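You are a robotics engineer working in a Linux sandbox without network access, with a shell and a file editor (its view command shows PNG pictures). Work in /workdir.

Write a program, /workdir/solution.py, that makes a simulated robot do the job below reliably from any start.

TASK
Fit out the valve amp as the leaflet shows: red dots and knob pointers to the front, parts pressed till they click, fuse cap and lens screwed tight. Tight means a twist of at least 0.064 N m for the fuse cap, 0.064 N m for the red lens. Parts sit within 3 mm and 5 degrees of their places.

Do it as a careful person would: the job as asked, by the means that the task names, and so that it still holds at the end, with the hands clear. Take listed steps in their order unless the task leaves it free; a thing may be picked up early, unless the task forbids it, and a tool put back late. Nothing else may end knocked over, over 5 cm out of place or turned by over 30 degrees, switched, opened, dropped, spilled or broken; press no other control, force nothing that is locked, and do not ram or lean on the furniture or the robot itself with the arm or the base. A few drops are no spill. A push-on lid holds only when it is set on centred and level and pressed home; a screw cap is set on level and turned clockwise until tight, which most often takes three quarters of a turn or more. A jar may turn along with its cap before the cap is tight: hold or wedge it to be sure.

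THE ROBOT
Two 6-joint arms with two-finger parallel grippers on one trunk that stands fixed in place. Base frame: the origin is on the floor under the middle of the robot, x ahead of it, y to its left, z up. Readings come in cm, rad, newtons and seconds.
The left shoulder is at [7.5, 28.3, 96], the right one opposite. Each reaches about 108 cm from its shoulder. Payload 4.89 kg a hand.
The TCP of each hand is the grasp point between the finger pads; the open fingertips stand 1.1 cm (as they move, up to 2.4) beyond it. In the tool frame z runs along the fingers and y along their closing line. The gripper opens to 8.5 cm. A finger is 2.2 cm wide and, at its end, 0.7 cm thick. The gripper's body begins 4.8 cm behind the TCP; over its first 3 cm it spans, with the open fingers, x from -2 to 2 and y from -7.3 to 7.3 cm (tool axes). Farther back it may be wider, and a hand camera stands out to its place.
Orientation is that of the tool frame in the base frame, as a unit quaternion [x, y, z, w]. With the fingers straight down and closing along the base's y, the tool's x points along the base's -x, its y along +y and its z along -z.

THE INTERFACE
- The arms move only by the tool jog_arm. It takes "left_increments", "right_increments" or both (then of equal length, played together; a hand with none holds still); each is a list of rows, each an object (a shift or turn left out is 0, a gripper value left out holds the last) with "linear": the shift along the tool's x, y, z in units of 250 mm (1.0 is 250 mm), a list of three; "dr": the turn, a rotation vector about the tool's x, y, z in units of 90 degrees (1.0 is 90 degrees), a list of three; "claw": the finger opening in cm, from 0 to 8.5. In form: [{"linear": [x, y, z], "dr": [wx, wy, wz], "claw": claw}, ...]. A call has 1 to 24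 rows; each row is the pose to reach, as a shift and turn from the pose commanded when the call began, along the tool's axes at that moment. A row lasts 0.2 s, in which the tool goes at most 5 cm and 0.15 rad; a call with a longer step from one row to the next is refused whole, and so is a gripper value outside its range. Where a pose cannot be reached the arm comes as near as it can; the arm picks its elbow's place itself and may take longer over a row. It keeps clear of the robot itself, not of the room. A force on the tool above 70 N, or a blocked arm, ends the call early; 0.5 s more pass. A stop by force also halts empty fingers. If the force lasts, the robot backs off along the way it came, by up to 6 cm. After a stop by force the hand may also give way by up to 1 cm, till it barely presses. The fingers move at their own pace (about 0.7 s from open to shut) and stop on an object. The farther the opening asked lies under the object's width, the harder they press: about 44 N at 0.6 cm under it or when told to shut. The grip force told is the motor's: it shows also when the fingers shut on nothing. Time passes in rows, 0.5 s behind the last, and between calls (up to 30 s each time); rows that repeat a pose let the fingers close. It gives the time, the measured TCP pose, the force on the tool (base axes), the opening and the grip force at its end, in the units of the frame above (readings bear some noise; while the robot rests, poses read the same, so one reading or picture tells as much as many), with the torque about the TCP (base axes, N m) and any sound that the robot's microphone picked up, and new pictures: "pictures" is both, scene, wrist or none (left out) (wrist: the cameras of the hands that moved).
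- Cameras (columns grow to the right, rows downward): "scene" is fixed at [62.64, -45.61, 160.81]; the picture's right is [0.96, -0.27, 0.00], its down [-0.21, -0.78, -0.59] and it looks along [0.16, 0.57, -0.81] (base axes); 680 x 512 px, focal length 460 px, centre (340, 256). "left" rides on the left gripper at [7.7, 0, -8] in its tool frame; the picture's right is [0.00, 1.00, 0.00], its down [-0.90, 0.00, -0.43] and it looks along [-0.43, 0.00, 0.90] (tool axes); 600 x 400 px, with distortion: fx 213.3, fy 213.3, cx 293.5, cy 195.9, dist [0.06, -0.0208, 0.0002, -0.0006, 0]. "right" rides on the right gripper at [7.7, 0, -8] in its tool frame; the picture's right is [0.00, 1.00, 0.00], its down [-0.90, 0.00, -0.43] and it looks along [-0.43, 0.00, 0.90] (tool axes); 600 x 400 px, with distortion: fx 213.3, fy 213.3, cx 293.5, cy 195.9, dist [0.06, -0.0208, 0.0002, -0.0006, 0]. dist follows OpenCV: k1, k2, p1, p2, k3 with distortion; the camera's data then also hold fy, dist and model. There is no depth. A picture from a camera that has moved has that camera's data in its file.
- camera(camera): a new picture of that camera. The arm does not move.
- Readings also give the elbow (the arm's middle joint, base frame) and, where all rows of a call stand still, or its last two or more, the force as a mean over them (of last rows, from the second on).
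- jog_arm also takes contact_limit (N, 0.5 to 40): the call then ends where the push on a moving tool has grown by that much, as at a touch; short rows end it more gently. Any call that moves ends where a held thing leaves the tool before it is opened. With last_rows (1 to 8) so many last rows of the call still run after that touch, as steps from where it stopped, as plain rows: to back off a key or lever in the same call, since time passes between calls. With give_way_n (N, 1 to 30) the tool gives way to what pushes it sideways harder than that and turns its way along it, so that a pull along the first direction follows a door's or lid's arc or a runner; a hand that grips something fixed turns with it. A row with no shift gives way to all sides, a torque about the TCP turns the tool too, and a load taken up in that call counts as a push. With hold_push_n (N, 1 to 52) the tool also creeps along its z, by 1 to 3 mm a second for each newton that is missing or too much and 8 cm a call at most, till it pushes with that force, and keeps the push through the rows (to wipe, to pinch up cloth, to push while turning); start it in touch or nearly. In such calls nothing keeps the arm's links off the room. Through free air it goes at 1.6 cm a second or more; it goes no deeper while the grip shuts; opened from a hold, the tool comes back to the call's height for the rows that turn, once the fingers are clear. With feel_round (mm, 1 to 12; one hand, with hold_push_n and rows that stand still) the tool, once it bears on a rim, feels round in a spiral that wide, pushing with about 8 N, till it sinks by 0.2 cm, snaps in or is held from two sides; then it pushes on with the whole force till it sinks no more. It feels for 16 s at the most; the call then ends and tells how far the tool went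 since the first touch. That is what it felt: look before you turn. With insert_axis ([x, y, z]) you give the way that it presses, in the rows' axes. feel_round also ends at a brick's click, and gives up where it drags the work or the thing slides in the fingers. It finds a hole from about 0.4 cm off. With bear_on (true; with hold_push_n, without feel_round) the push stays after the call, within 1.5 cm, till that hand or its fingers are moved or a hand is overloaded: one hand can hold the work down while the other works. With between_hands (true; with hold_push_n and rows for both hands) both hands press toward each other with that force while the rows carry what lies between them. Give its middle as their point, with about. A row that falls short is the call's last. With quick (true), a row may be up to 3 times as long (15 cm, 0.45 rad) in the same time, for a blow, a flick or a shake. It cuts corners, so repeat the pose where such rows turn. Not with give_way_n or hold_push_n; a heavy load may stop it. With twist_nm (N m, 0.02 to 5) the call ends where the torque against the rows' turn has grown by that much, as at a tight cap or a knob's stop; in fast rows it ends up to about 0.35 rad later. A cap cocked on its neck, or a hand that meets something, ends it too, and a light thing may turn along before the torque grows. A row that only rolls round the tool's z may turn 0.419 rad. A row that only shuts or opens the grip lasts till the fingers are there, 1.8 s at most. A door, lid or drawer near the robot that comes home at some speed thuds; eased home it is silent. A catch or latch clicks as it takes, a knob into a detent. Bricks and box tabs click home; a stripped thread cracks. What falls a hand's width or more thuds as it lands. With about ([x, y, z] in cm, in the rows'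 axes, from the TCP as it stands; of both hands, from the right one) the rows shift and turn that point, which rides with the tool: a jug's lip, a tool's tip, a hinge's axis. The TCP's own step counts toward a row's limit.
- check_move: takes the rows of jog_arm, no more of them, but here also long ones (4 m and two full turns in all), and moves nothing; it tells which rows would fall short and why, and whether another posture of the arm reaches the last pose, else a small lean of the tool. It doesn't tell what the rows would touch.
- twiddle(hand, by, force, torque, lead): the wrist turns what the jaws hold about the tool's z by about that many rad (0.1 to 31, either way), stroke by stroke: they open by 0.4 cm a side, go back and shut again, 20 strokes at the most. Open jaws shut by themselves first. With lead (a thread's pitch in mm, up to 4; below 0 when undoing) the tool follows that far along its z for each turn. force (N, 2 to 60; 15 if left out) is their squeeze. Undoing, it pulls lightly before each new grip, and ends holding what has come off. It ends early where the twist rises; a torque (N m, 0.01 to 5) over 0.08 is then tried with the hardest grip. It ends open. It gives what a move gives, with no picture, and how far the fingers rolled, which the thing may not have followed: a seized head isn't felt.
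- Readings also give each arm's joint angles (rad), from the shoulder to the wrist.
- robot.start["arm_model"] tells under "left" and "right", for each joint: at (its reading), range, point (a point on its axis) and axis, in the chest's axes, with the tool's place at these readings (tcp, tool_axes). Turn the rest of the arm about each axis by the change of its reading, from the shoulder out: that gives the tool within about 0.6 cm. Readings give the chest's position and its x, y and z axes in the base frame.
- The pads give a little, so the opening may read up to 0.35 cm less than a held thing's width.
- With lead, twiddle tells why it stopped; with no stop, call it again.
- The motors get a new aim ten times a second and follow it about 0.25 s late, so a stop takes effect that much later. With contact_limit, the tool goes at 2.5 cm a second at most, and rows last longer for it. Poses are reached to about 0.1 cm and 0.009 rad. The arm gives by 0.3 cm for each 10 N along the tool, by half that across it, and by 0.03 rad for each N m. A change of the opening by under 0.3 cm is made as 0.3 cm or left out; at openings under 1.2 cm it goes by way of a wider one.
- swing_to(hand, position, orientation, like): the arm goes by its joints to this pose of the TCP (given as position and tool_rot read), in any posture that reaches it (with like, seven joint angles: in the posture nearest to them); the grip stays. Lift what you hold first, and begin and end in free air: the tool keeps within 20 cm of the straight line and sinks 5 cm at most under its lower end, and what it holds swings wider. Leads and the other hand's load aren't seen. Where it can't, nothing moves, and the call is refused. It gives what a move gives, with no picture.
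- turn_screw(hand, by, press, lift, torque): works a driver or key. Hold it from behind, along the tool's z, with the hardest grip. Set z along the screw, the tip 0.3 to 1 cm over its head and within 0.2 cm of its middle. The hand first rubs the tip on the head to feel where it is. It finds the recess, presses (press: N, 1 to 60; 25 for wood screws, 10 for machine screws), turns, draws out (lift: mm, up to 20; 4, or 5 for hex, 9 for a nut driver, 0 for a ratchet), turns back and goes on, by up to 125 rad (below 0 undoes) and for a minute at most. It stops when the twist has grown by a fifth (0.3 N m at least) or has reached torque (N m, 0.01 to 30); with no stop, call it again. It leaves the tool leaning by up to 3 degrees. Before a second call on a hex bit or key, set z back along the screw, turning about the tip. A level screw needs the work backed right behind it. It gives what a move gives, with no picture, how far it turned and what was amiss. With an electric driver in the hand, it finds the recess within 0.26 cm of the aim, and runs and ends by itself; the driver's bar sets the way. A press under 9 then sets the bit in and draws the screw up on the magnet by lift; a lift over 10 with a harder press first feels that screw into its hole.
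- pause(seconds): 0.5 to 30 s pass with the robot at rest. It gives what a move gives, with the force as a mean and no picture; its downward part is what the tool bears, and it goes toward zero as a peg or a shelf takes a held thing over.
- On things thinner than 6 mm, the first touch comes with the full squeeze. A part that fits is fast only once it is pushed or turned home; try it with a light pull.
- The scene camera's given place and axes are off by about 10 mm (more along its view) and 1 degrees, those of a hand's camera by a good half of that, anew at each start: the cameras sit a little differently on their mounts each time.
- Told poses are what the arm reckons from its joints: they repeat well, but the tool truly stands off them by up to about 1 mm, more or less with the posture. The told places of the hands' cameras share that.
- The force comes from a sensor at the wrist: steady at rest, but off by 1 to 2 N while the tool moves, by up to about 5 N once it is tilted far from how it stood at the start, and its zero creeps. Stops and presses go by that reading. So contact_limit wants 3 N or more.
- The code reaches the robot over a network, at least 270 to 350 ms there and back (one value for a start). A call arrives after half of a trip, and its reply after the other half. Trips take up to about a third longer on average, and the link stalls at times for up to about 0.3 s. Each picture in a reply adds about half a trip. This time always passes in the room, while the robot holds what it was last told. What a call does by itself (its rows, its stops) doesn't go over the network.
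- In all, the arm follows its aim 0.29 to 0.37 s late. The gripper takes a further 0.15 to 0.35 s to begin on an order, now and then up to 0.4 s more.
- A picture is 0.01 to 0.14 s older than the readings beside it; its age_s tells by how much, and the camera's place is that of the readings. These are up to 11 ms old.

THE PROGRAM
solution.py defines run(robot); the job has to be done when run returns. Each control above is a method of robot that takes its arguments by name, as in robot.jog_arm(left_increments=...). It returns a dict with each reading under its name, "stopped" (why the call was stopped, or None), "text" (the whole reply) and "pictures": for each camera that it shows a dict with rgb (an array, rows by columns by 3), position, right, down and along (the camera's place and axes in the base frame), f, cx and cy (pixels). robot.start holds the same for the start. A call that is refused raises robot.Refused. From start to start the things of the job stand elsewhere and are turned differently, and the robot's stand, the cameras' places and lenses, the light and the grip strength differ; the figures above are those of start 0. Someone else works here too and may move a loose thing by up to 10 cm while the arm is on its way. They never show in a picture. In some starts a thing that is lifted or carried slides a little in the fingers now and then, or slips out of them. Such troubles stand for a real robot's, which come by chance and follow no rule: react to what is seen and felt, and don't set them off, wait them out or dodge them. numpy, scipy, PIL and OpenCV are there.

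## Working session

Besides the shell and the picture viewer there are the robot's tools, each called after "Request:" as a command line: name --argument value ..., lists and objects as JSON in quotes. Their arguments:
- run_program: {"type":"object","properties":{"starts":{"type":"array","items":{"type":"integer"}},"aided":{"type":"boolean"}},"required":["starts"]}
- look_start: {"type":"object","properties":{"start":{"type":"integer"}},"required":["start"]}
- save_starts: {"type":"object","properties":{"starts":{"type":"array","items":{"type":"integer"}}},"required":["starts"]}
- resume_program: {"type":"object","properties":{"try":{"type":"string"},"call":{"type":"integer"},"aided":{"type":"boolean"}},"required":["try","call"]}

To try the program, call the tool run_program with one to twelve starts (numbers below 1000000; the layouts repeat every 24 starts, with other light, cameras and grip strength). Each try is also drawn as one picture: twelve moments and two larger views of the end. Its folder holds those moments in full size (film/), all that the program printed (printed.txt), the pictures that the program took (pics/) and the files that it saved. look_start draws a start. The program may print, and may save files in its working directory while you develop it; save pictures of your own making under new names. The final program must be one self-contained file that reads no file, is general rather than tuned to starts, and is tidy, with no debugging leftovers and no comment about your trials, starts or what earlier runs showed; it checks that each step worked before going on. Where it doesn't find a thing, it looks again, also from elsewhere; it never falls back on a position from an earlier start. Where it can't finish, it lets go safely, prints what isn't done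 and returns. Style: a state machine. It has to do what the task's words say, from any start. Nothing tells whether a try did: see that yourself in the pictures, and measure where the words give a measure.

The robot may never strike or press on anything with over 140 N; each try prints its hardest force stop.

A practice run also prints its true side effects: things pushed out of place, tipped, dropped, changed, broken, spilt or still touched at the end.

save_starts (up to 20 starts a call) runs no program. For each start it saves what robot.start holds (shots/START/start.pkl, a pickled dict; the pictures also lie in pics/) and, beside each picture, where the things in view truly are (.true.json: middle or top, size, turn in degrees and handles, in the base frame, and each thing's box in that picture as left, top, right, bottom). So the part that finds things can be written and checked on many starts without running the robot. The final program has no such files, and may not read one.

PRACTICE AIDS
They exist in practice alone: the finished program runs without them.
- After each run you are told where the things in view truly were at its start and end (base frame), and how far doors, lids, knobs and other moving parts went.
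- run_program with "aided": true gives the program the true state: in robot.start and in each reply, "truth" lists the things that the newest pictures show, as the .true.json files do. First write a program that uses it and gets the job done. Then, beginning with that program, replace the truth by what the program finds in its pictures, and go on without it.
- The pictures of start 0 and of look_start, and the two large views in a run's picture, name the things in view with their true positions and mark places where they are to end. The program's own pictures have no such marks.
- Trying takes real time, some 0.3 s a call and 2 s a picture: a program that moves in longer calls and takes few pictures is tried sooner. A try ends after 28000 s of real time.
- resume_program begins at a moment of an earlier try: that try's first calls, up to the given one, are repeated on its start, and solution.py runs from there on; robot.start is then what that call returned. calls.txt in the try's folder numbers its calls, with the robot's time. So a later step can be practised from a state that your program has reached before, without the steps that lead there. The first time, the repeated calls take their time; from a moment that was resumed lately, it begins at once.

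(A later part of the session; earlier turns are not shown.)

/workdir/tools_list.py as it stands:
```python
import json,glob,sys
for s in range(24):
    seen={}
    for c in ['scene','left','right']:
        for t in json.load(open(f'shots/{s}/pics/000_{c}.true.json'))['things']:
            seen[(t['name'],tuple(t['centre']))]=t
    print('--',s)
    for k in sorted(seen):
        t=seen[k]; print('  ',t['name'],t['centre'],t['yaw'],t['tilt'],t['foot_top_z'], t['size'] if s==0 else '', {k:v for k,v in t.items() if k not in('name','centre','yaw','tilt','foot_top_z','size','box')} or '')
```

```bash
cd /workdir; python3 tools_list.py | tail -n +151 | grep -v -E "black power|brown rect" | cut -c1-75; python3 - <<'E'
import pickle,numpy as np,cv2
for k in range(4):
    ims=[]
    for s in range(6*k,6*k+6):
        d=pickle.load(open(f'shots/{s}/start.pkl','rb'))
        im=d['pictures']['scene']['rgb'][:,:,::-1].copy()
        cv2.putText(im,str(s),(10,30),0,1,(0,255,255),2)
        ims.append(im)
    cv2.imwrite(f'v/m{k}.png',np.vstack([np.hstack(ims[:3]),np.hstack(ims[3:])]))
E
```

```text
   valve shield [73.1, -15.0, 75.9] 172.0 90 [74.5, 77.4]  
   valve shield [89.8, -8.8, 75.9] -3.0 90 [74.5, 77.4]  
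   valve shield [97.9, -19.1, 75.4] 25.0 90 [74.0, 76.9]  
-- 9
   can capacitor [62.1, 41.0, 75.6] 178.0 90 [73.8, 77.4]  
   can capacitor [70.9, 56.6, 75.6] 157.0 90 [74.0, 77.2]  
   cream knob [73.8, -6.5, 75.3] -40.0 0 [74.5, 76.2]  
   cream knob [79.3, -17.3, 75.3] -105.0 0 [74.5, 76.2]  
   cream knob [79.3, -11.9, 75.3] -130.0 0 [74.5, 76.2]  
   cream knob [79.3, -6.5, 75.3] -60.0 0 [74.5, 76.2]  
   mains fuse [68.0, -7.5, 76.1] -90.0 0 [74.5, 77.7]  
   small valve [68.5, 36.0, 77.5] -60.0 0 [74.8, 80.3]  
   small valve [68.5, 42.0, 77.5] -115.0 0 [74.8, 80.3]  
   small valve [68.5, 48.0, 77.5] -70.0 0 [74.8, 80.3]  
   valve shield [86.2, -10.0, 75.9] 106.0 90 [74.5, 77.4]  
   valve shield [92.1, -22.7, 75.4] -89.0 90 [74.0, 76.9]  
   valve shield [95.4, -13.8, 75.4] -120.0 90 [74.0, 76.9]  
-- 10
   can capacitor [76.5, 33.5, 78.2] -55.0 0 [74.7, 81.7]  
   can capacitor [79.4, 53.9, 75.6] 164.0 90 [74.0, 77.2]  
   cream knob [73.8, -11.5, 75.3] -40.0 0 [74.5, 76.2]  
   cream knob [79.3, -22.3, 75.3] -105.0 0 [74.5, 76.2]  
   cream knob [79.3, -16.9, 75.3] -130.0 0 [74.5, 76.2]  
   cream knob [79.3, -11.5, 75.3] -60.0 0 [74.5, 76.2]  
   mains fuse [68.0, -12.5, 76.1] -90.0 0 [74.5, 77.7]  
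   small valve [68.5, 31.0, 77.5] -60.0 0 [74.8, 80.3]  
   small valve [68.5, 37.0, 77.5] -115.0 0 [74.8, 80.3]  
   small valve [68.5, 43.0, 77.5] -70.0 0 [74.8, 80.3]  
   valve shield [68.9, -21.5, 75.9] -32.0 90 [74.3, 77.6]  
   valve shield [85.4, -14.8, 75.9] 2.0 90 [73.9, 78.0]  
   valve shield [94.9, -17.7, 75.4] -54.0 90 [74.0, 76.9]  
-- 11
   can capacitor [73.6, 60.8, 75.7] -162.0 92 [73.3, 78.1]  
   can capacitor [77.9, 66.8, 75.6] 124.0 90 [73.4, 77.8]  
   cream knob [73.8, -1.5, 75.3] -40.0 0 [74.5, 76.2]  
   cream knob [79.3, -12.3, 75.3] -105.0 0 [74.5, 76.2]  
   cream knob [79.3, -6.9, 75.3] -130.0 0 [74.5, 76.2]  
   cream knob [79.3, -1.5, 75.3] -60.0 0 [74.5, 76.2]  
   fuse cap [73.5, -6.9, 75.6] -90.0 0 [74.5, 76.8]  
   small valve [68.5, 41.0, 77.5] -60.0 0 [74.8, 80.3]  
   small valve [68.5, 47.0, 77.5] -115.0 0 [74.8, 80.3]  
   small valve [68.5, 53.0, 77.5] -70.0 0 [74.8, 80.3]  
   valve shield [86.5, -10.3, 75.9] -19.0 90 [74.3, 77.6]  
   valve shield [91.0, -2.8, 75.4] -90.0 90 [74.0, 76.9]  
   valve shield [92.7, -16.8, 75.4] 24.0 90 [73.4, 77.5]  
-- 12
   can capacitor [73.1, 51.7, 75.6] -174.0 90 [74.0, 77.2]  
   can capacitor [76.5, 33.5, 78.2] -55.0 0 [74.7, 81.7]  
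   cream knob [73.8, -11.5, 75.3] -40.0 0 [74.5, 76.2]  
   cream knob [79.3, -22.3, 75.3] -105.0 0 [74.5, 76.2]  
   cream knob [79.3, -16.9, 75.3] -130.0 0 [74.5, 76.2]  
   cream knob [79.3, -11.5, 75.3] -60.0 0 [74.5, 76.2]  
   mains fuse [68.0, -12.5, 76.1] -90.0 0 [74.5, 77.7]  
   small valve [68.5, 31.0, 77.5] -60.0 0 [74.8, 80.3]  
   small valve [68.5, 37.0, 77.5] -115.0 0 [74.8, 80.3]  
   small valve [68.5, 43.0, 77.5] -70.0 0 [74.8, 80.3]  
   valve shield [69.1, -17.4, 75.9] 62.0 90 [74.5, 77.4]  
   valve shield [85.3, -13.2, 75.9] -153.0 90 [74.5, 77.4]  
   valve shield [94.1, -19.6, 75.4] 22.0 90 [74.0, 76.9]  
-- 13
   can capacitor [66.6, 32.2, 75.6] 71.0 90 [74.0, 77.2]  
   can capacitor [86.5, 51.1, 75.6] -20.0 90 [74.0, 77.2]  
   cream knob [78.8, -11.5, 75.3] -40.0 0 [74.5, 76.2]  
   cream knob [84.3, -22.3, 75.3] -105.0 0 [74.5, 76.2]  
   cream knob [84.3, -16.9, 75.3] -130.0 0 [74.5, 76.2]  
   cream knob [84.3, -11.5, 75.3] -60.0 0 [74.5, 76.2]  
   mains fuse [73.0, -12.5, 76.1] -90.0 0 [74.5, 77.7]  
   small valve [73.5, 31.0, 77.5] -60.0 0 [74.8, 80.3]  
   small valve [73.5, 37.0, 77.5] -115.0 0 [74.8, 80.3]  
   small valve [73.5, 43.0, 77.5] -70.0 0 [74.8, 80.3]  
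   valve shield [71.4, -21.8, 75.9] -106.0 90 [74.5, 77.4]  
   valve shield [96.4, -13.2, 75.4] -81.0 90 [74.0, 76.9]  
   valve shield [98.5, -21.4, 75.4] 137.0 90 [74.0, 76.9]  
-- 14
   can capacitor [77.2, 43.8, 76.1] 2.0 90 [74.2, 77.9]  
   can capacitor [84.9, 52.8, 75.6] 175.0 90 [74.0, 77.2]  
   cream knob [78.8, -11.5, 75.3] -40.0 0 [74.5, 76.2]  
   cream knob [84.3, -22.3, 75.3] -105.0 0 [74.5, 76.2]  
   cream knob [84.3, -16.9, 75.3] -130.0 0 [74.5, 76.2]  
   cream knob [84.3, -11.5, 75.3] -60.0 0 [74.5, 76.2]  
   mains fuse [73.0, -12.5, 76.1] -90.0 0 [74.5, 77.7]  
   small valve [73.5, 31.0, 77.5] -60.0 0 [74.8, 80.3]  
   small valve [73.5, 37.0, 77.5] -115.0 0 [74.8, 80.3]  
   small valve [73.5, 43.0, 77.5] -70.0 0 [74.8, 80.3]  
   valve shield [73.3, -21.8, 75.9] -31.0 90 [74.1, 77.7]  
   valve shield [90.8, -13.1, 75.9] -31.0 90 [74.3, 77.6]  
   valve shield [96.1, -17.4, 75.4] -12.0 90 [73.8, 77.1]  
-- 15
   can capacitor [66.9, 51.9, 75.6] 168.0 90 [74.0, 77.2]  
   can capacitor [76.5, 33.5, 78.2] -55.0 0 [74.7, 81.7]  
   cream knob [73.8, -11.5, 75.3] -40.0 0 [74.5, 76.2]  
   cream knob [79.3, -22.3, 75.3] -105.0 0 [74.5, 76.2]  
   cream knob [79.3, -16.9, 75.3] -130.0 0 [74.5, 76.2]  
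   cream knob [79.3, -11.5, 75.3] -60.0 0 [74.5, 76.2]  
   mains fuse [68.0, -12.5, 76.1] -90.0 0 [74.5, 77.7]  
   small valve [68.5, 31.0, 77.5] -60.0 0 [74.8, 80.3]  
   small valve [68.5, 37.0, 77.5] -115.0 0 [74.8, 80.3]  
   small valve [68.5, 43.0, 77.5] -70.0 0 [74.8, 80.3]  
   valve shield [85.3, -11.5, 77.4] -90.0 0 [74.5, 80.3]  
   valve shield [92.4, -15.5, 75.4] -84.0 90 [74.0, 76.9]  
   valve shield [93.3, -31.0, 75.4] 60.0 90 [74.0, 76.9]  
-- 16
   can capacitor [89.0, -14.3, 75.6] -135.0 90 [73.4, 77.8]  
   can capacitor [90.4, -22.1, 75.6] -45.0 90 [73.7, 77.5]  
   cream knob [36.8, -75.4, 75.3] -150.0 0 [74.5, 76.2]  
   cream knob [40.5, -63.9, 75.3] -85.0 0 [74.5, 76.2]  
   cream knob [40.6, -71.6, 75.3] -175.0 0 [74.5, 76.2]  
   cream knob [44.4, -67.7, 75.3] -105.0 0 [74.5, 76.2]  
   mains fuse [35.7, -60.5, 76.1] -135.0 0 [74.5, 77.7]  
   small valve [66.8, -30.1, 77.5] -105.0 0 [74.8, 80.3]  
   small valve [71.1, -25.8, 77.5] -160.0 0 [74.8, 80.3]  
   small valve [75.3, -21.6, 77.5] -115.0 0 [74.8, 80.3]  
   valve shield [40.9, -89.7, 75.4] -115.0 90 [74.0, 76.9]  
   valve shield [46.0, -75.0, 75.9] 52.0 90 [73.9, 78.0]  
   valve shield [48.8, -83.0, 75.4] 21.0 90 [74.0, 76.9]  
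-- 17
   can capacitor [79.2, 59.1, 75.6] 28.0 90 [74.0, 77.2]  
   can capacitor [82.4, 46.3, 76.1] 1.0 90 [73.9, 78.3]  
   cream knob [83.8, -6.5, 75.3] -40.0 0 [74.5, 76.2]  
   cream knob [89.3, -17.3, 75.3] -105.0 0 [74.5, 76.2]  
   cream knob [89.3, -11.9, 75.3] -130.0 0 [74.5, 76.2]  
   cream knob [89.3, -6.5, 75.3] -60.0 0 [74.5, 76.2]  
   mains fuse [78.0, -7.5, 76.1] -90.0 0 [74.5, 77.7]  
   small valve [78.5, 36.0, 77.5] -60.0 0 [74.8, 80.3]  
   small valve [78.5, 42.0, 77.5] -115.0 0 [74.8, 80.3]  
   small valve [78.5, 48.0, 77.5] -70.0 0 [74.8, 80.3]  
   valve shield [95.3, -17.3, 77.4] -90.0 0 [74.5, 80.3]  
   valve shield [100.7, -12.5, 75.4] -91.0 90 [74.0, 76.9]  
   valve shield [102.5, -20.4, 75.4] 89.0 90 [74.0, 76.9]  
-- 18
   can capacitor [64.7, 53.0, 75.6] 172.0 90 [74.0, 77.2]  
   can capacitor [75.9, 53.2, 75.6] 162.0 90 [74.0, 77.2]  
   cream knob [73.8, -11.5, 75.3] -40.0 0 [74.5, 76.2]  
   cream knob [79.3, -22.3, 75.3] -105.0 0 [74.5, 76.2]  
   cream knob [79.3, -16.9, 75.3] -130.0 0 [74.5, 76.2]  
   cream knob [79.3, -11.5, 75.3] -60.0 0 [74.5, 76.2]  
   mains fuse [68.0, -12.5, 76.1] -90.0 0 [74.5, 77.7]  
   small valve [68.5, 31.0, 77.5] -60.0 0 [74.8, 80.3]  
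   small valve [68.5, 37.0, 77.5] -115.0 0 [74.8, 80.3]  
   small valve [68.5, 43.0, 77.5] -70.0 0 [74.8, 80.3]  
   valve shield [66.3, -21.3, 75.9] 116.0 90 [74.5, 77.4]  
   valve shield [84.0, -17.7, 75.9] -154.0 90 [74.5, 77.4]  
   valve shield [90.8, -19.2, 75.4] -4.0 90 [73.6, 77.2]  
-- 19
   can capacitor [83.7, 57.6, 75.6] -94.0 90 [74.0, 77.2]  
   can capacitor [91.8, 56.3, 75.6] 166.0 90 [74.0, 77.2]  
   cream knob [83.8, -6.5, 75.3] -40.0 0 [74.5, 76.2]  
   cream knob [89.3, -17.3, 75.3] -105.0 0 [74.5, 76.2]  
   cream knob [89.3, -11.9, 75.3] -130.0 0 [74.5, 76.2]  
   cream knob [89.3, -6.5, 75.3] -60.0 0 [74.5, 76.2]  
   fuse cap [83.5, -11.9, 75.6] -90.0 0 [74.5, 76.8]  
   small valve [78.5, 36.0, 77.5] -60.0 0 [74.8, 80.3]  
   small valve [78.5, 42.0, 77.5] -115.0 0 [74.8, 80.3]  
   small valve [78.5, 48.0, 77.5] -70.0 0 [74.8, 80.3]  
   valve shield [78.5, -14.0, 75.9] -104.0 90 [74.5, 77.4]  
   valve shield [94.0, -16.7, 75.9] 131.0 90 [74.5, 77.4]  
   valve shield [95.3, -11.9, 77.4] -90.0 0 [74.5, 80.3]  
-- 20
   can capacitor [61.7, 33.2, 75.6] 78.0 90 [74.0, 77.2]  
   can capacitor [73.4, 53.7, 75.6] 33.0 90 [74.0, 77.2]  
   cream knob [73.8, -11.5, 75.3] -40.0 0 [74.5, 76.2]  
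   cream knob [79.3, -22.3, 75.3] -105.0 0 [74.5, 76.2]  
   cream knob [79.3, -16.9, 75.3] -130.0 0 [74.5, 76.2]  
   cream knob [80.7, -11.9, 75.3] 56.0 0 [74.5, 76.2]  
   fuse cap [73.5, -16.9, 75.6] -90.0 0 [74.5, 76.8]  
   small valve [68.5, 31.0, 77.5] -60.0 0 [74.8, 80.3]  
   small valve [68.5, 37.0, 77.5] -115.0 0 [74.8, 80.3]  
   small valve [68.5, 43.0, 77.5] -70.0 0 [74.8, 80.3]  
   valve shield [68.4, -16.1, 75.9] 172.0 90 [74.5, 77.4]  
   valve shield [93.6, -24.7, 75.4] -35.0 90 [74.0, 76.9]  
   valve shield [94.5, -15.2, 75.4] 52.0 90 [74.0, 76.9]  
-- 21
   can capacitor [80.9, 63.5, 75.6] -36.0 90 [74.0, 77.2]  
   can capacitor [81.0, 57.0, 78.1] 141.0 9 [74.3, 81.9]  
   cream knob [78.8, -1.5, 75.3] -40.0 0 [74.5, 76.2]  
   cream knob [84.3, -12.3, 75.3] -105.0 0 [74.5, 76.2]  
   cream knob [84.3, -6.9, 75.3] -130.0 0 [74.5, 76.2]  
   cream knob [84.3, -1.5, 75.3] -60.0 0 [74.5, 76.2]  
   mains fuse [73.0, -2.5, 76.1] -90.0 0 [74.5, 77.7]  
   small valve [73.5, 41.0, 77.5] -60.0 0 [74.8, 80.3]  
   small valve [73.5, 47.0, 77.5] -115.0 0 [74.8, 80.3]  
   small valve [73.5, 53.0, 77.5] -70.0 0 [74.8, 80.3]  
   valve shield [90.3, -12.3, 77.4] -90.0 0 [74.5, 80.3]  
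   valve shield [95.9, -2.5, 75.4] -90.0 90 [74.0, 76.9]  
   valve shield [98.2, -15.1, 75.4] 54.0 90 [74.0, 76.9]  
-- 22
   can capacitor [69.7, 39.6, 77.0] 85.0 90 [75.1, 78.8]  
   can capacitor [70.5, 52.7, 75.6] 176.0 90 [74.0, 77.2]  
   cream knob [73.8, -11.5, 75.3] -40.0 0 [74.5, 76.2]  
   cream knob [79.3, -22.3, 75.3] -105.0 0 [74.5, 76.2]  
   cream knob [79.3, -16.9, 75.3] -130.0 0 [74.5, 76.2]  
   cream knob [81.0, -12.5, 75.3] -67.0 0 [74.5, 76.2]  
   mains fuse [68.0, -12.5, 76.1] -90.0 0 [74.5, 77.7]  
   small valve [68.5, 31.0, 77.5] -60.0 0 [74.8, 80.3]  
   small valve [68.5, 37.0, 77.5] -115.0 0 [74.8, 80.3]  
   small valve [68.5, 43.0, 77.5] -70.0 0 [74.8, 80.3]  
   valve shield [68.0, -17.8, 75.9] -20.0 90 [73.9, 77.9]  
   valve shield [84.6, -17.5, 75.9] -134.0 90 [74.0, 77.9]  
   valve shield [92.7, -17.3, 75.4] 172.0 90 [74.0, 76.9]  
-- 23
   can capacitor [67.3, 40.5, 75.6] -92.0 90 [74.0, 77.2]  
   can capacitor [92.8, 54.9, 75.6] 2.0 90 [74.0, 77.2]  
   cream knob [78.8, -6.5, 75.3] -40.0 0 [74.5, 76.2]  
   cream knob [84.3, -17.3, 75.3] -105.0 0 [74.5, 76.2]  
   cream knob [84.3, -11.9, 75.3] -130.0 0 [74.5, 76.2]  
   cream knob [84.3, -6.5, 75.3] -60.0 0 [74.5, 76.2]  
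   mains fuse [73.0, -7.5, 76.1] -90.0 0 [74.5, 77.7]  
   small valve [73.5, 36.0, 77.5] -60.0 0 [74.8, 80.3]  
   small valve [73.5, 42.0, 77.5] -115.0 0 [74.8, 80.3]  
   small valve [73.5, 48.0, 77.5] -70.0 0 [74.8, 80.3]  
   valve shield [89.4, -10.4, 75.9] 126.0 90 [74.5, 77.4]  
   valve shield [95.8, -6.9, 75.4] 83.0 90 [74.0, 76.9]  
   valve shield [98.1, -20.1, 75.4] -1.0 90 [73.7, 77.2]  
```

View /workdir/v/m0.png

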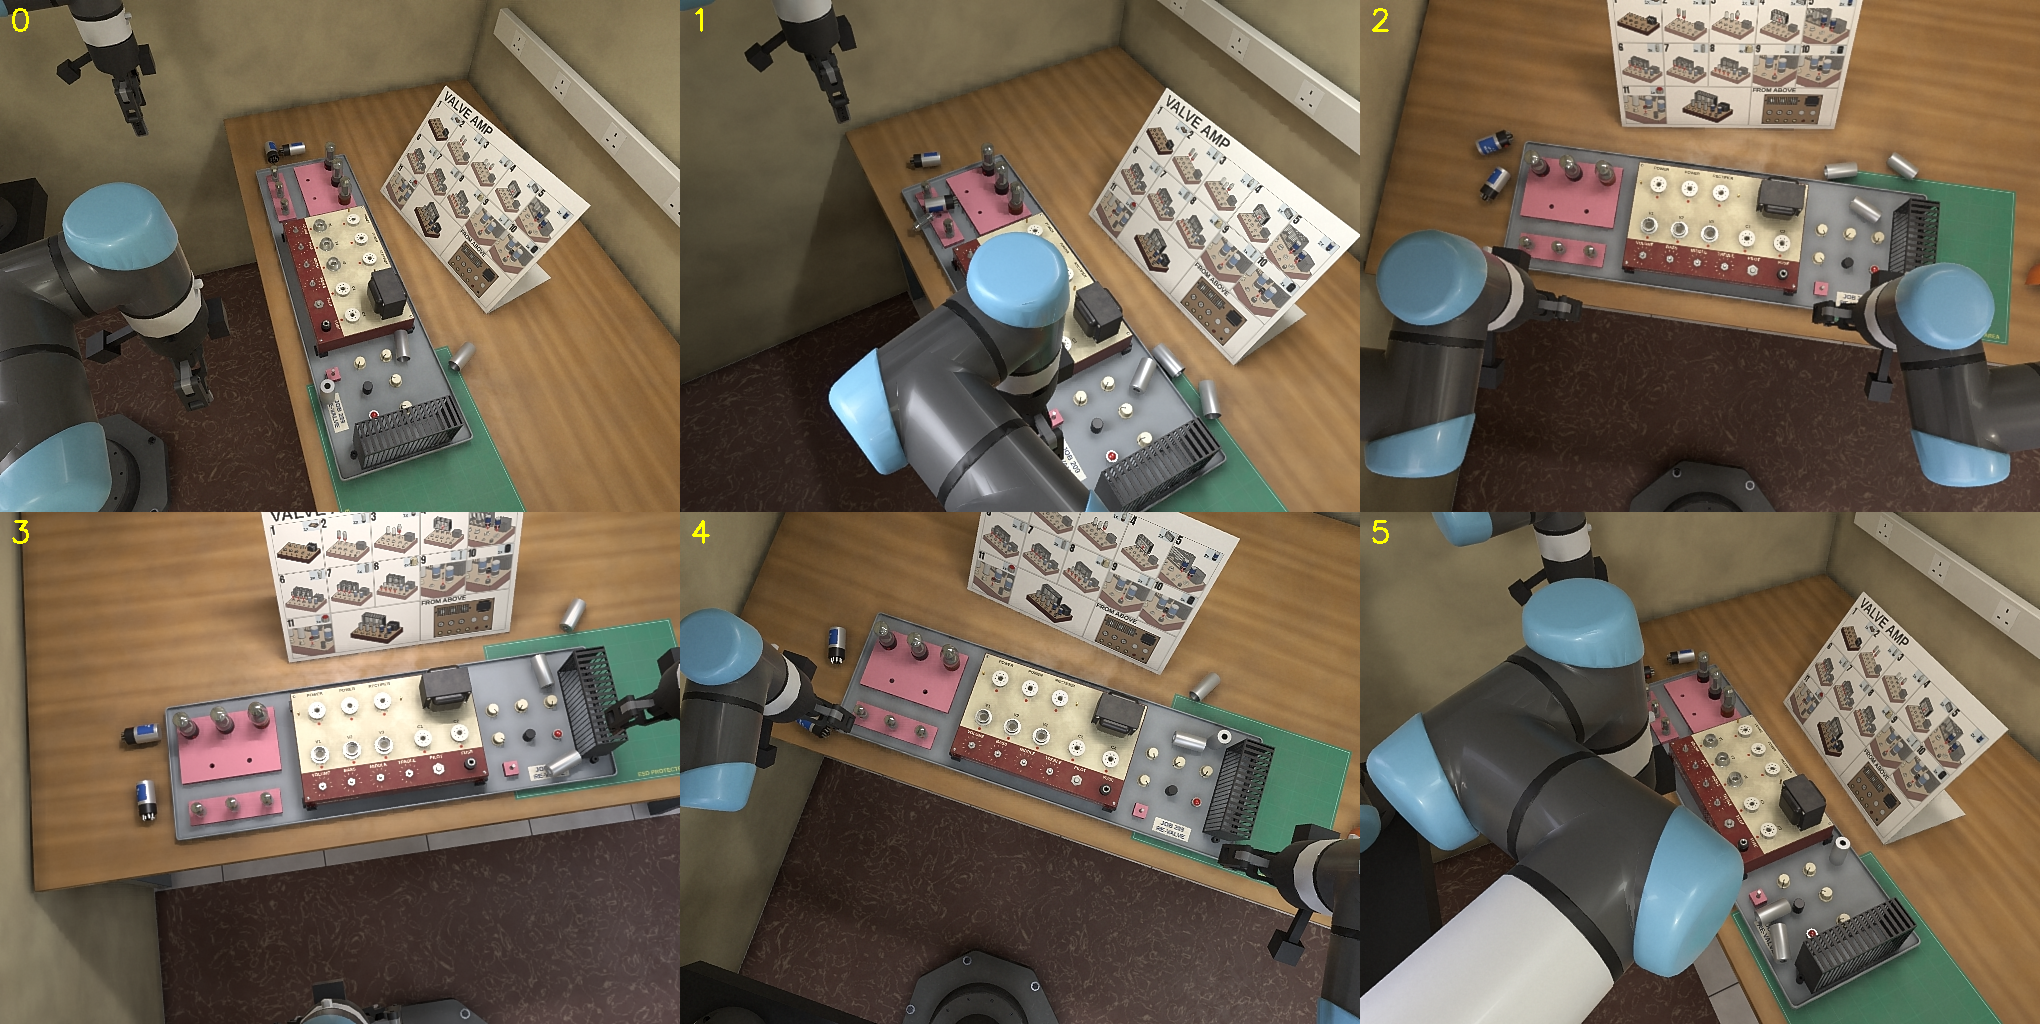

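View /workdir/v/m2.png

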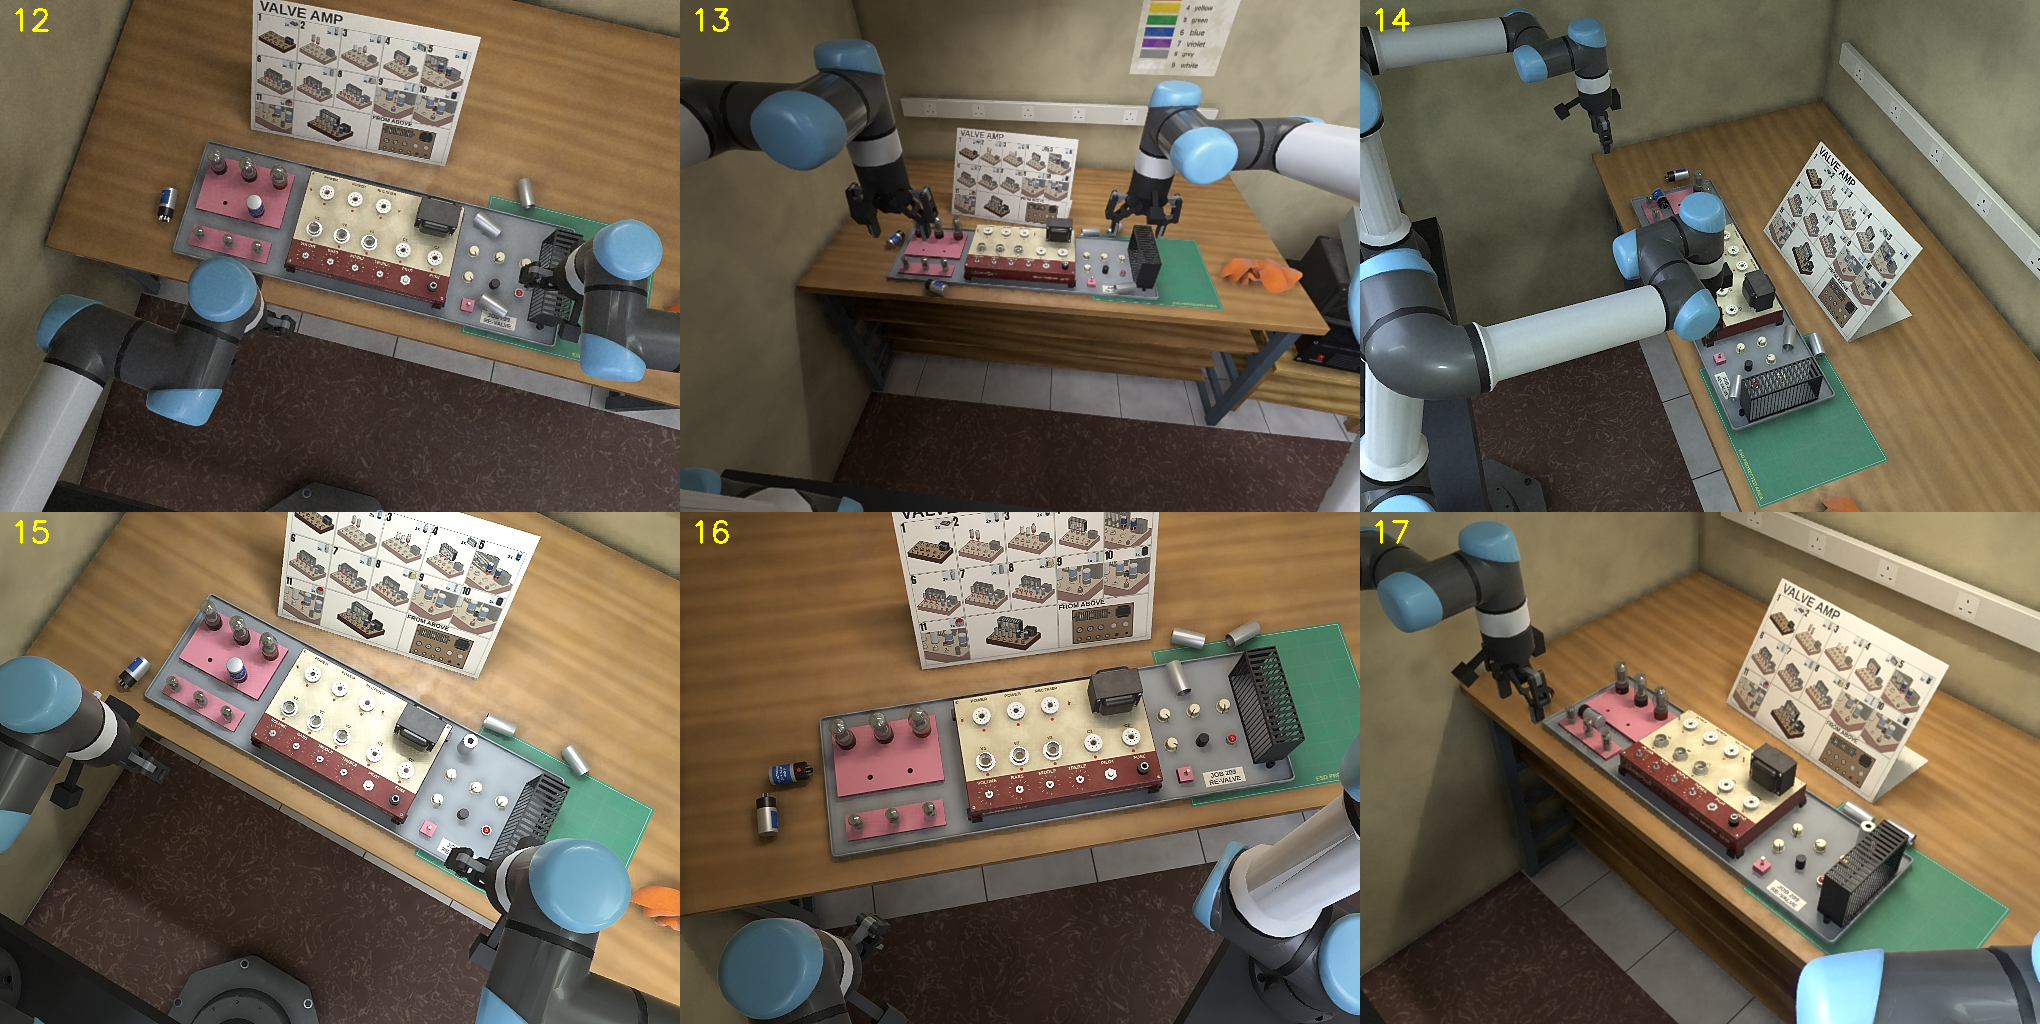

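```bash
cd /workdir; python3 - <<'E'
import pickle,numpy as np,cv2
for s in range(24):
    d=pickle.load(open(f'shots/{s}/start.pkl','rb'))
    p=d['pictures']
    print(s,d['left_position'],d['right_position'],d['left_tool_rot'],p['scene']['position'],p['scene']['f'],p['left']['f'],p['left']['cx'],p['left']['cy'],p['right']['f'],p['left'].get('dist'),p['left']['rgb'].shape,p['scene']['rgb'].shape, d['chest position'])
E
```

```text
0 [49.14, 33.31, 107.36] [53.31, -17.21, 103.81] [0.0, 1.0, 0.0, 0.0] [ 62.64 -45.61 160.81] 460.2 213.3 293.5 195.9 213.3 [ 0.06   -0.0208  0.0002 -0.0006  0.    ] (400, 600, 3) (512, 680, 3) [0.01, 0.01, 96.0]
1 [60.54, 43.84, 108.52] [63.6, -13.55, 101.71] [0.0, 1.0, 0.0, 0.0] [ 52.59 -34.72 163.45] 553.7 213.3 293.5 195.9 213.3 [ 0.06   -0.0208  0.0002 -0.0006  0.    ] (400, 600, 3) (512, 680, 3) [0.01, 0.0, 96.01]
2 [55.39, 30.2, 111.62] [59.72, -12.89, 106.1] [0.001, 1.0, 0.0, 0.0] [ 51.76   7.69 186.62] 596.6 213.3 293.5 195.9 213.3 [ 0.06   -0.0208  0.0002 -0.0006  0.    ] (400, 600, 3) (512, 680, 3) [0.01, -0.01, 96.0]
3 [34.59, 17.56, 107.12] [65.27, -28.18, 106.79] [0.0, 1.0, 0.0, 0.0] [ 46.01  13.78 189.61] 653.7 213.3 293.5 195.9 213.3 [ 0.06   -0.0208  0.0002 -0.0006  0.    ] (400, 600, 3) (512, 680, 3) [0.01, 0.04, 96.01]
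4 [62.27, 41.52, 101.4] [60.66, -23.34, 110.04] [0.0, 1.0, 0.0, 0.0] [ 53.09   7.85 183.63] 578.5 213.3 293.5 195.9 213.3 [ 0.06   -0.0208  0.0002 -0.0006  0.    ] (400, 600, 3) (512, 680, 3) [-0.01, 0.01, 96.01]
5 [54.91, 40.87, 106.56] [47.17, -4.94, 112.05] [0.0, 1.0, 0.0, 0.0] [ 42.55 -35.44 160.41] 524.7 213.3 293.5 195.9 213.3 [ 0.06   -0.0208  0.0002 -0.0006  0.    ] (400, 600, 3) (512, 680, 3) [0.0, 0.02, 96.0]
6 [63.41, 45.19, 104.39] [58.8, -11.58, 106.12] [0.001, 1.0, -0.001, 0.0] [ 52.32 -64.55 150.07] 558.1 213.3 293.5 195.9 213.3 [ 0.06   -0.0208  0.0002 -0.0006  0.    ] (400, 600, 3) (512, 680, 3) [-0.01, 0.0, 96.0]
7 [41.13, 23.65, 108.71] [65.21, -28.12, 106.82] [0.0, 1.0, 0.0, 0.0] [  0.64 -50.08 124.19] 703.4 213.3 293.5 195.9 213.3 [ 0.06   -0.0208  0.0002 -0.0006  0.    ] (400, 600, 3) (512, 680, 3) [-0.03, 0.03, 95.99]
8 [51.76, 29.58, 110.63] [53.32, -17.3, 104.87] [0.001, 1.0, 0.0, 0.0] [ 50.44 -39.43 160.97] 502.5 213.3 293.5 195.9 213.3 [ 0.06   -0.0208  0.0002 -0.0006  0.    ] (400, 600, 3) (512, 680, 3) [-0.01, 0.02, 95.99]
9 [60.65, 38.24, 101.49] [62.56, -19.99, 106.6] [0.0, 1.0, 0.0, -0.001] [ 46.36  -1.2  182.97] 579.0 213.3 293.5 195.9 213.3 [ 0.06   -0.0208  0.0002 -0.0006  0.    ] (400, 600, 3) (512, 680, 3) [0.02, 0.01, 96.01]
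10 [56.5, 33.27, 102.98] [53.57, -16.4, 108.31] [0.0, 1.0, 0.0, -0.001] [ 47.5  -37.88 166.82] 478.0 213.3 293.5 195.9 213.3 [ 0.06   -0.0208  0.0002 -0.0006  0.    ] (400, 600, 3) (512, 680, 3) [0.0, -0.02, 96.0]
11 [47.74, 38.82, 110.59] [55.93, -3.55, 108.05] [0.001, 1.0, 0.0, 0.0] [ 42.49  28.53 185.57] 658.0 213.3 293.5 195.9 213.3 [ 0.06   -0.0208  0.0002 -0.0006  0.    ] (400, 600, 3) (512, 680, 3) [-0.0, 0.0, 96.0]
12 [50.66, 24.1, 106.51] [68.21, -22.37, 102.46] [0.002, 1.0, 0.003, 0.0] [ 38.52   7.56 214.34] 703.4 213.3 293.5 195.9 213.3 [ 0.06   -0.0208  0.0002 -0.0006  0.    ] (400, 600, 3) (512, 680, 3) [0.0, 0.01, 96.0]
13 [48.84, 27.49, 110.13] [63.93, -18.26, 102.16] [0.0, 1.0, -0.001, 0.0] [  0.73   0.91 150.14] 347.8 213.3 293.5 195.9 213.3 [ 0.06   -0.0208  0.0002 -0.0006  0.    ] (400, 600, 3) (512, 680, 3) [0.02, 0.01, 95.99]
14 [60.79, 35.3, 108.74] [65.93, -20.27, 104.32] [0.0, 1.0, 0.0, 0.001] [ 36.95 -97.93 212.38] 703.4 213.3 293.5 195.9 213.3 [ 0.06   -0.0208  0.0002 -0.0006  0.    ] (400, 600, 3) (512, 680, 3) [-0.0, -0.01, 96.0]
15 [51.64, 31.69, 103.08] [59.97, -20.66, 108.7] [0.001, 1.0, 0.001, 0.0] [ 49.02  -4.5  185.99] 598.4 213.3 293.5 195.9 213.3 [ 0.06   -0.0208  0.0002 -0.0006  0.    ] (400, 600, 3) (512, 680, 3) [0.0, -0.01, 96.0]
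16 [55.8, -5.12, 104.09] [19.9, -95.47, 104.05] [0.0, 1.0, 0.0, 0.0] [ 38.35 -14.44 188.38] 703.4 213.3 293.5 195.9 213.3 [ 0.06   -0.0208  0.0002 -0.0006  0.    ] (400, 600, 3) (512, 680, 3) [-0.01, -0.01, 95.99]
17 [57.88, 30.04, 102.12] [41.66, -56.38, 113.96] [0.001, 1.0, 0.001, 0.001] [ 13.68 -51.86 173.89] 703.4 213.3 293.5 195.9 213.3 [ 0.06   -0.0208  0.0002 -0.0006  0.    ] (400, 600, 3) (512, 680, 3) [-0.0, -0.01, 96.01]
18 [63.63, 30.12, 104.62] [54.86, -11.48, 107.46] [0.0, 1.0, 0.0, 0.0] [  6.47 -46.61 119.54] 610.5 213.3 293.5 195.9 213.3 [ 0.06   -0.0208  0.0002 -0.0006  0.    ] (400, 600, 3) (512, 680, 3) [-0.01, -0.01, 96.02]
19 [47.31, 36.39, 106.62] [55.45, -8.24, 107.2] [0.0, 1.0, 0.0, 0.0] [ 45.02  66.05 164.07] 634.5 213.3 293.5 195.9 213.3 [ 0.06   -0.0208  0.0002 -0.0006  0.    ] (400, 600, 3) (512, 680, 3) [0.01, 0.0, 96.0]
20 [65.37, 39.92, 101.35] [59.09, -22.37, 110.72] [0.001, 1.0, 0.0, 0.0] [ 51.11 -62.11 196.81] 703.4 213.3 293.5 195.9 213.3 [ 0.06   -0.0208  0.0002 -0.0006  0.    ] (400, 600, 3) (512, 680, 3) [-0.01, -0.0, 96.01]
21 [45.56, 38.71, 109.7] [64.74, -17.94, 104.12] [0.0, 1.0, 0.0, 0.0] [ 64.1  -35.74 165.23] 488.1 213.3 293.5 195.9 213.3 [ 0.06   -0.0208  0.0002 -0.0006  0.    ] (400, 600, 3) (512, 680, 3) [0.01, 0.01, 96.01]
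22 [66.5, 32.16, 107.94] [58.6, -19.03, 102.86] [0.0, 1.0, 0.0, 0.0] [ 52.31  12.56 182.07] 641.3 213.3 293.5 195.9 213.3 [ 0.06   -0.0208  0.0002 -0.0006  0.    ] (400, 600, 3) (512, 680, 3) [0.02, 0.0, 96.0]
23 [60.73, 37.34, 105.17] [55.44, -8.13, 110.48] [0.0, 1.0, 0.0, 0.0] [ 59.63 -60.27 145.61] 567.7 213.3 293.5 195.9 213.3 [ 0.06   -0.0208  0.0002 -0.0006  0.    ] (400, 600, 3) (512, 680, 3) [0.03, 0.0, 95.98]
```

```bash
cd /workdir; mkdir -p dev; cat > dev/lib0.py <<'E'
import numpy as np, math, pickle, time
from scipy.spatial.transform import Rotation as Rot
import cv2
DOWN=np.array([[-1,0,0],[0,1,0],[0,0,-1.]])
CAMP=np.array([7.7,0,-8.]); CAMA=np.array([-0.43,0,0.9026]); 
def Rz(d): return Rot.from_euler('z',d,degrees=True).as_matrix()
def Ry(d): return Rot.from_euler('y',d,degrees=True).as_matrix()
def Rx(d): return Rot.from_euler('x',d,degrees=True).as_matrix()
class Bot:
    def __init__(s,robot):
        s.r=robot; s.last=robot.start; s.log=[]; s.n=0
    def pose(s,h):
        return np.array(s.last[h+'_position'],float), Rot.from_quat(s.last[h+'_tool_rot']).as_matrix()
    def take(s,rep):
        for k,v in rep.items():
            pass
        new=dict(s.last); new.update(rep); s.last=new
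        return rep
    def rows(s,h,p,R,claw=None,step=4.0,astep=0.13):
        p0,R0=s.pose(h)
        d=R0.T@(np.array(p)-p0); w=Rot.from_matrix(R0.T@R).as_rotvec()
        n=max(1,int(math.ceil(max(np.linalg.norm(d)/step,np.linalg.norm(w)/astep))))
        out=[]
        for i in range(1,n+1):
            row={'linear':(d*i/n/25).tolist(),'dr':(w*i/n/(math.pi/2)).tolist()}
            if claw is not None: row['claw']=claw
            out.append(row)
        return out
    def move(s,h,p,R=None,claw=None,step=4.0,astep=0.13,hold=0,**kw):
        if R is None: R=s.pose(h)[1]
        for _ in range(6):
            rows=s.rows(h,p,R,claw,step,astep)
            rows+= [rows[-1]]*hold
            rep=s.take(s.r.jog_arm(**{h+'_increments':rows[:24]},**kw))
            if rep['stopped']: print('STOP',rep['stopped']); break
            if len(rows)<=24: break
        e=np.linalg.norm(s.pose(h)[0]-p)
        if e>0.3 and not rep['stopped']: print('move err',h,round(e,2),p,rep['text'][:300])
        return rep
    def grip(s,h,claw,n=1):
        return s.take(s.r.jog_arm(**{h+'_increments':[{'claw':claw}]*n}))
    def pic(s,h,name=None):
        rep=s.r.camera(camera=h)
        p=rep['pictures'][h]
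        d=dict(p); d['tcp']=s.pose(h if h!='scene' else 'left'); d['truth']=rep.get('truth'); d['hand']=h
        pickle.dump(d,open(f'{name or "p%03d"%s.n}.pkl','wb')); s.n+=1
        return d
    def camto(s,h,target,R,dist,**kw):
        cam=np.array(target)-R@CAMA/np.linalg.norm(CAMA)*dist
        return s.move(h,cam-R@CAMP,R,**kw)
E
python3 - <<'E'
import pickle,numpy as np
d=pickle.load(open('shots/0/start.pkl','rb'));p=d['pictures']['scene']
def ray(u,v): return p['along']+p['right']*(u-p['cx'])/p['f']+p['down']*(v-p['cy'])/p['f']
def at(u,v,z):
    r=ray(u,v);return p['position']+r*(z-p['position'][2])/r[2]
print(at(381,193,74),at(488,314,74),at(550,279,74))
for z in (95,100,105): print(at(446,86,z),at(590,205,z))
for u,v in [(256,170),(346,155),(472,438),(342,480)]: print(at(u,v,75))
for u,v in [(225,119),(468,80),(320,511)]: print(at(u,v,74))
E
```

```text
[95.47841511 32.84205853 74.        ] [106.18717741  -7.32116989  74.        ] [123.7457518  -2.8579753  74.       ]
[114.30277841  43.89080423  95.        ] [1.25476580e+02 1.98467132e-02 9.50000000e+01]
[110.3776319   37.09086469 100.        ] [120.70248944  -3.44694    100.        ]
[106.45248538  30.29092515 105.        ] [115.92839888  -6.91372671 105.        ]
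[65.45547055 49.01256331 75.        ]
[90.39399576 48.29686653 75.        ]
[ 91.51945944 -30.0669454   75.        ]
[ 67.19321631 -30.4709679   75.        ]
[60.10971813 74.49305548 74.        ]
[139.03930128  73.63153771  74.        ]
[ 62.44744661 -33.85766444  74.        ]
```

```bash
cd /workdir; cat > dev/e1.py <<'E'
def run(robot):
    b=Bot(robot)
    print(robot.start.get('truth'))
    bl=np.array([95.5,32.8,74]); br=np.array([106.2,-7.3,74]); up=np.array([14.7,4.1,26])
    R=Rz(15)@Ry(-22)@DOWN
    b.move('right',[50,-35,112],DOWN)
    b.move('left',[70,25,112],R)
    k=0
    for v in (0.72,0.45,0.2):
        for u in ((0.2,0.5,0.8) if v!=0.45 else (0.8,0.5,0.2)):
            t=bl+(br-bl)*u+up*v
            b.camto('left',t,R,16 if v>0.3 else 19,hold=2,contact_limit=None) if False else b.camto('left',t,R,16 if v>0.3 else 19,hold=2)
            b.pic('left',f'leaf{k}'); k+=1
    b.move('left',[75,20,105],R)
    Rv=Ry(25)@DOWN
    for i,(x,y) in enumerate([(80,22),(80,10),(80,-2),(80,37),(78,52)]):
        b.camto('left',[x,y,80],Rv,22,hold=2); d=b.pic('left',f'top{i}'); print(d['truth'])
    b.move('left',[55,40,110],DOWN)
    for i,(x,y) in enumerate([(80,-14),(80,-26)]):
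        b.camto('right',[x,y,78],Rv,24,hold=2); d=b.pic('right',f'rtop{i}'); print(d['truth'])
    b.move('right',[55,-30,110],DOWN)
E
cat dev/lib0.py dev/e1.py > solution.py
```

```text
(no output)
```

Request:
run_program --starts '[0]' --aided true

```text
start 0: the program ran to its end; ended at 48 s after 37 calls; force stops 0; side effects: none; picture: runs/004_start0/film.png
truly, at the start (base frame, cm): mains fuse middle [73.0, -12.5, 76.1], turned -90.0 degrees; black power valve middle [88.5, 43.5, 79.2], turned -65.0 degrees; black power valve middle [88.5, 37.0, 79.2], turned -120.0 degrees; brown rectifier valve middle [88.5, 30.5, 79.2], turned -75.0 degrees; can capacitor middle [80.3, 53.3, 75.6], turned 176.0 degrees; can capacitor middle [74.7, 53.2, 75.6], turned 179.0 degrees; small valve middle [73.5, 43.0, 77.5], turned -70.0 degrees; valve shield middle [70.9, -16.1, 77.4], turned 87.0 degrees; small valve middle [73.5, 37.0, 77.5], turned -115.0 degrees; valve shield middle [98.8, -16.1, 75.4], turned 30.0 degrees; small valve middle [73.5, 31.0, 77.5], turned -60.0 degrees; valve shield middle [87.9, -10.7, 75.9], turned 165.0 degrees; cream knob middle [84.3, -11.5, 75.3], turned -60.0 degrees; cream knob middle [84.3, -16.9, 75.3], turned -130.0 degrees; cream knob middle [84.3, -22.3, 75.3], turned -105.0 degrees; cream knob middle [78.8, -11.5, 75.3], turned -40.0 degrees
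truly, at the end (base frame, cm): black power valve middle [88.5, 43.5, 79.2], turned -65.0 degrees; black power valve middle [88.5, 37.0, 79.2], turned -120.0 degrees; brown rectifier valve middle [88.5, 30.5, 79.2], turned -75.0 degrees; can capacitor middle [80.3, 53.3, 75.6], turned 176.0 degrees; can capacitor middle [74.7, 53.2, 75.6], turned 179.0 degrees; small valve middle [73.5, 43.0, 77.5], turned -70.0 degrees; valve shield middle [70.9, -16.1, 77.4], turned 87.0 degrees; small valve middle [73.5, 37.0, 77.5], turned -115.0 degrees; valve shield middle [98.8, -16.1, 75.4], turned 30.0 degrees; small valve middle [73.5, 31.0, 77.5], turned -60.0 degrees; valve shield middle [87.9, -10.7, 75.9], turned 165.0 degrees; cream knob middle [84.3, -11.5, 75.3], turned -60.0 degrees; cream knob middle [84.3, -16.9, 75.3], turned -130.0 degrees; cream knob middle [84.3, -22.3, 75.3], turned -105.0 degrees; cream knob middle [78.8, -11.5, 75.3], turned -40.0 degrees; fuse cap middle [78.5, -16.9, 75.6], turned -90.0 degrees
2.0, 1.7], 'yaw': -130.0, 'tilt': 0, 'foot_top_z': [74.5, 76.2]}, {'name': 'cream knob', 'centre': [84.3, -22.3, 75.3], 'size': [2.0, 2.0, 1.7], 'yaw': -105.0, 'tilt': 0, 'foot_top_z': [74.5, 76.2]}, {'name': 'cream knob', 'centre': [78.8, -11.5, 75.3], 'size': [2.0, 2.0, 1.7], 'yaw': -40.0, 'tilt': 0, 'foot_top_z': [74.5, 76.2]}]
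[{'name': 'mains fuse', 'centre': [73.0, -12.5, 76.1], 'size': [0.6, 0.6, 3.2], 'yaw': -90.0, 'tilt': 0, 'foot_top_z': [74.5, 77.7]}, {'name': 'black power valve', 'centre': [88.5, 43.5, 79.2], 'size': [3.2, 3.2, 9.0], 'yaw': -65.0, 'tilt': 0, 'foot_top_z': [74.7, 83.7]}, {'name': 'black power valve', 'centre': [88.5, 37.0, 79.2], 'size': [3.2, 3.2, 9.0], 'yaw': -120.0, 'tilt': 0, 'foot_top_z': [74.7, 83.7]}, {'name': 'brown rectifier valve', 'centre': [88.5, 30.5, 79.2], 'size': [3.6, 3.6, 9.0], 'yaw': -75.0, 'tilt': 0, 'foot_top_z': [74.7, 83.7]}, {'name': 'can capacitor', 'centre': [80.3, 53.3, 75.6], 'size': [3.2, 3.2, 7.0], 'yaw': 176.0, 'tilt': 90, 'foot_top_z': [74.0, 77.2]}, {'name': 'can capacitor', 'centre': [74.7, 53.2, 75.6], 'size': [3.2, 3.2, 7.0], 'yaw': 179.0, 'tilt': 90, 'foot_top_z': [73.7, 77.5]}, {'name': 'small valve', 'centre': [73.5, 43.0, 77.5], 'size': [2.1, 2.1, 5.5], 'yaw': -70.0, 'tilt': 0, 'foot_top_z': [74.8, 80.3]}, {'name': 'valve shield', 'centre': [70.9, -16.1, 77.4], 'size': [2.9, 2.9, 5.8], 'yaw': 87.0, 'tilt': 0, 'foot_top_z': [74.5, 80.3]}, {'name': 'small valve', 'centre': [73.5, 37.0, 77.5], 'size': [2.1, 2.1, 5.5], 'yaw': -115.0, 'tilt': 0, 'foot_top_z': [74.8, 80.3]}, {'name': 'valve shield', 'centre': [98.8, -16.1, 75.4], 'size': [2.9, 2.9, 5.8], 'yaw': 30.0, 'tilt': 90, 'foot_top_z': [74.0, 76.9]}, {'name': 'small valve', 'centre': [73.5, 31.0, 77.5], 'size': [2.1, 2.1, 5.5], 'yaw': -60.0, 'tilt': 0, 'foot_top_z': [74.8, 80.3]}, {'name': 'valve shield', 'centre': [87.9, -10.7, 75.9], 'size': [2.9, 2.9, 5.8], 'yaw': 165.0, 'tilt': 90, 'foot_top_z': [74.1, 77.7]}, {'name': 'cream knob', 'centre': [84.3, -11.5, 75.3], 'size': [2.0, 2.0, 1.7], 'yaw': -60.0, 'tilt': 0, 'foot_top_z': [74.5, 76.2]}, {'name': 'cream knob', 'centre': [84.3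, -16.9, 75.3], 'size': [2.0, 2.0, 1.7], 'yaw': -130.0, 'tilt': 0, 'foot_top_z': [74.5, 76.2]}, {'name': 'cream knob', 'centre': [84.3, -22.3, 75.3], 'size': [2.0, 2.0, 1.7], 'yaw': -105.0, 'tilt': 0, 'foot_top_z': [74.5, 76.2]}, {'name': 'cream knob', 'centre': [78.8, -11.5, 75.3], 'size': [2.0, 2.0, 1.7], 'yaw': -40.0, 'tilt': 0, 'foot_top_z': [74.5, 76.2]}]
```

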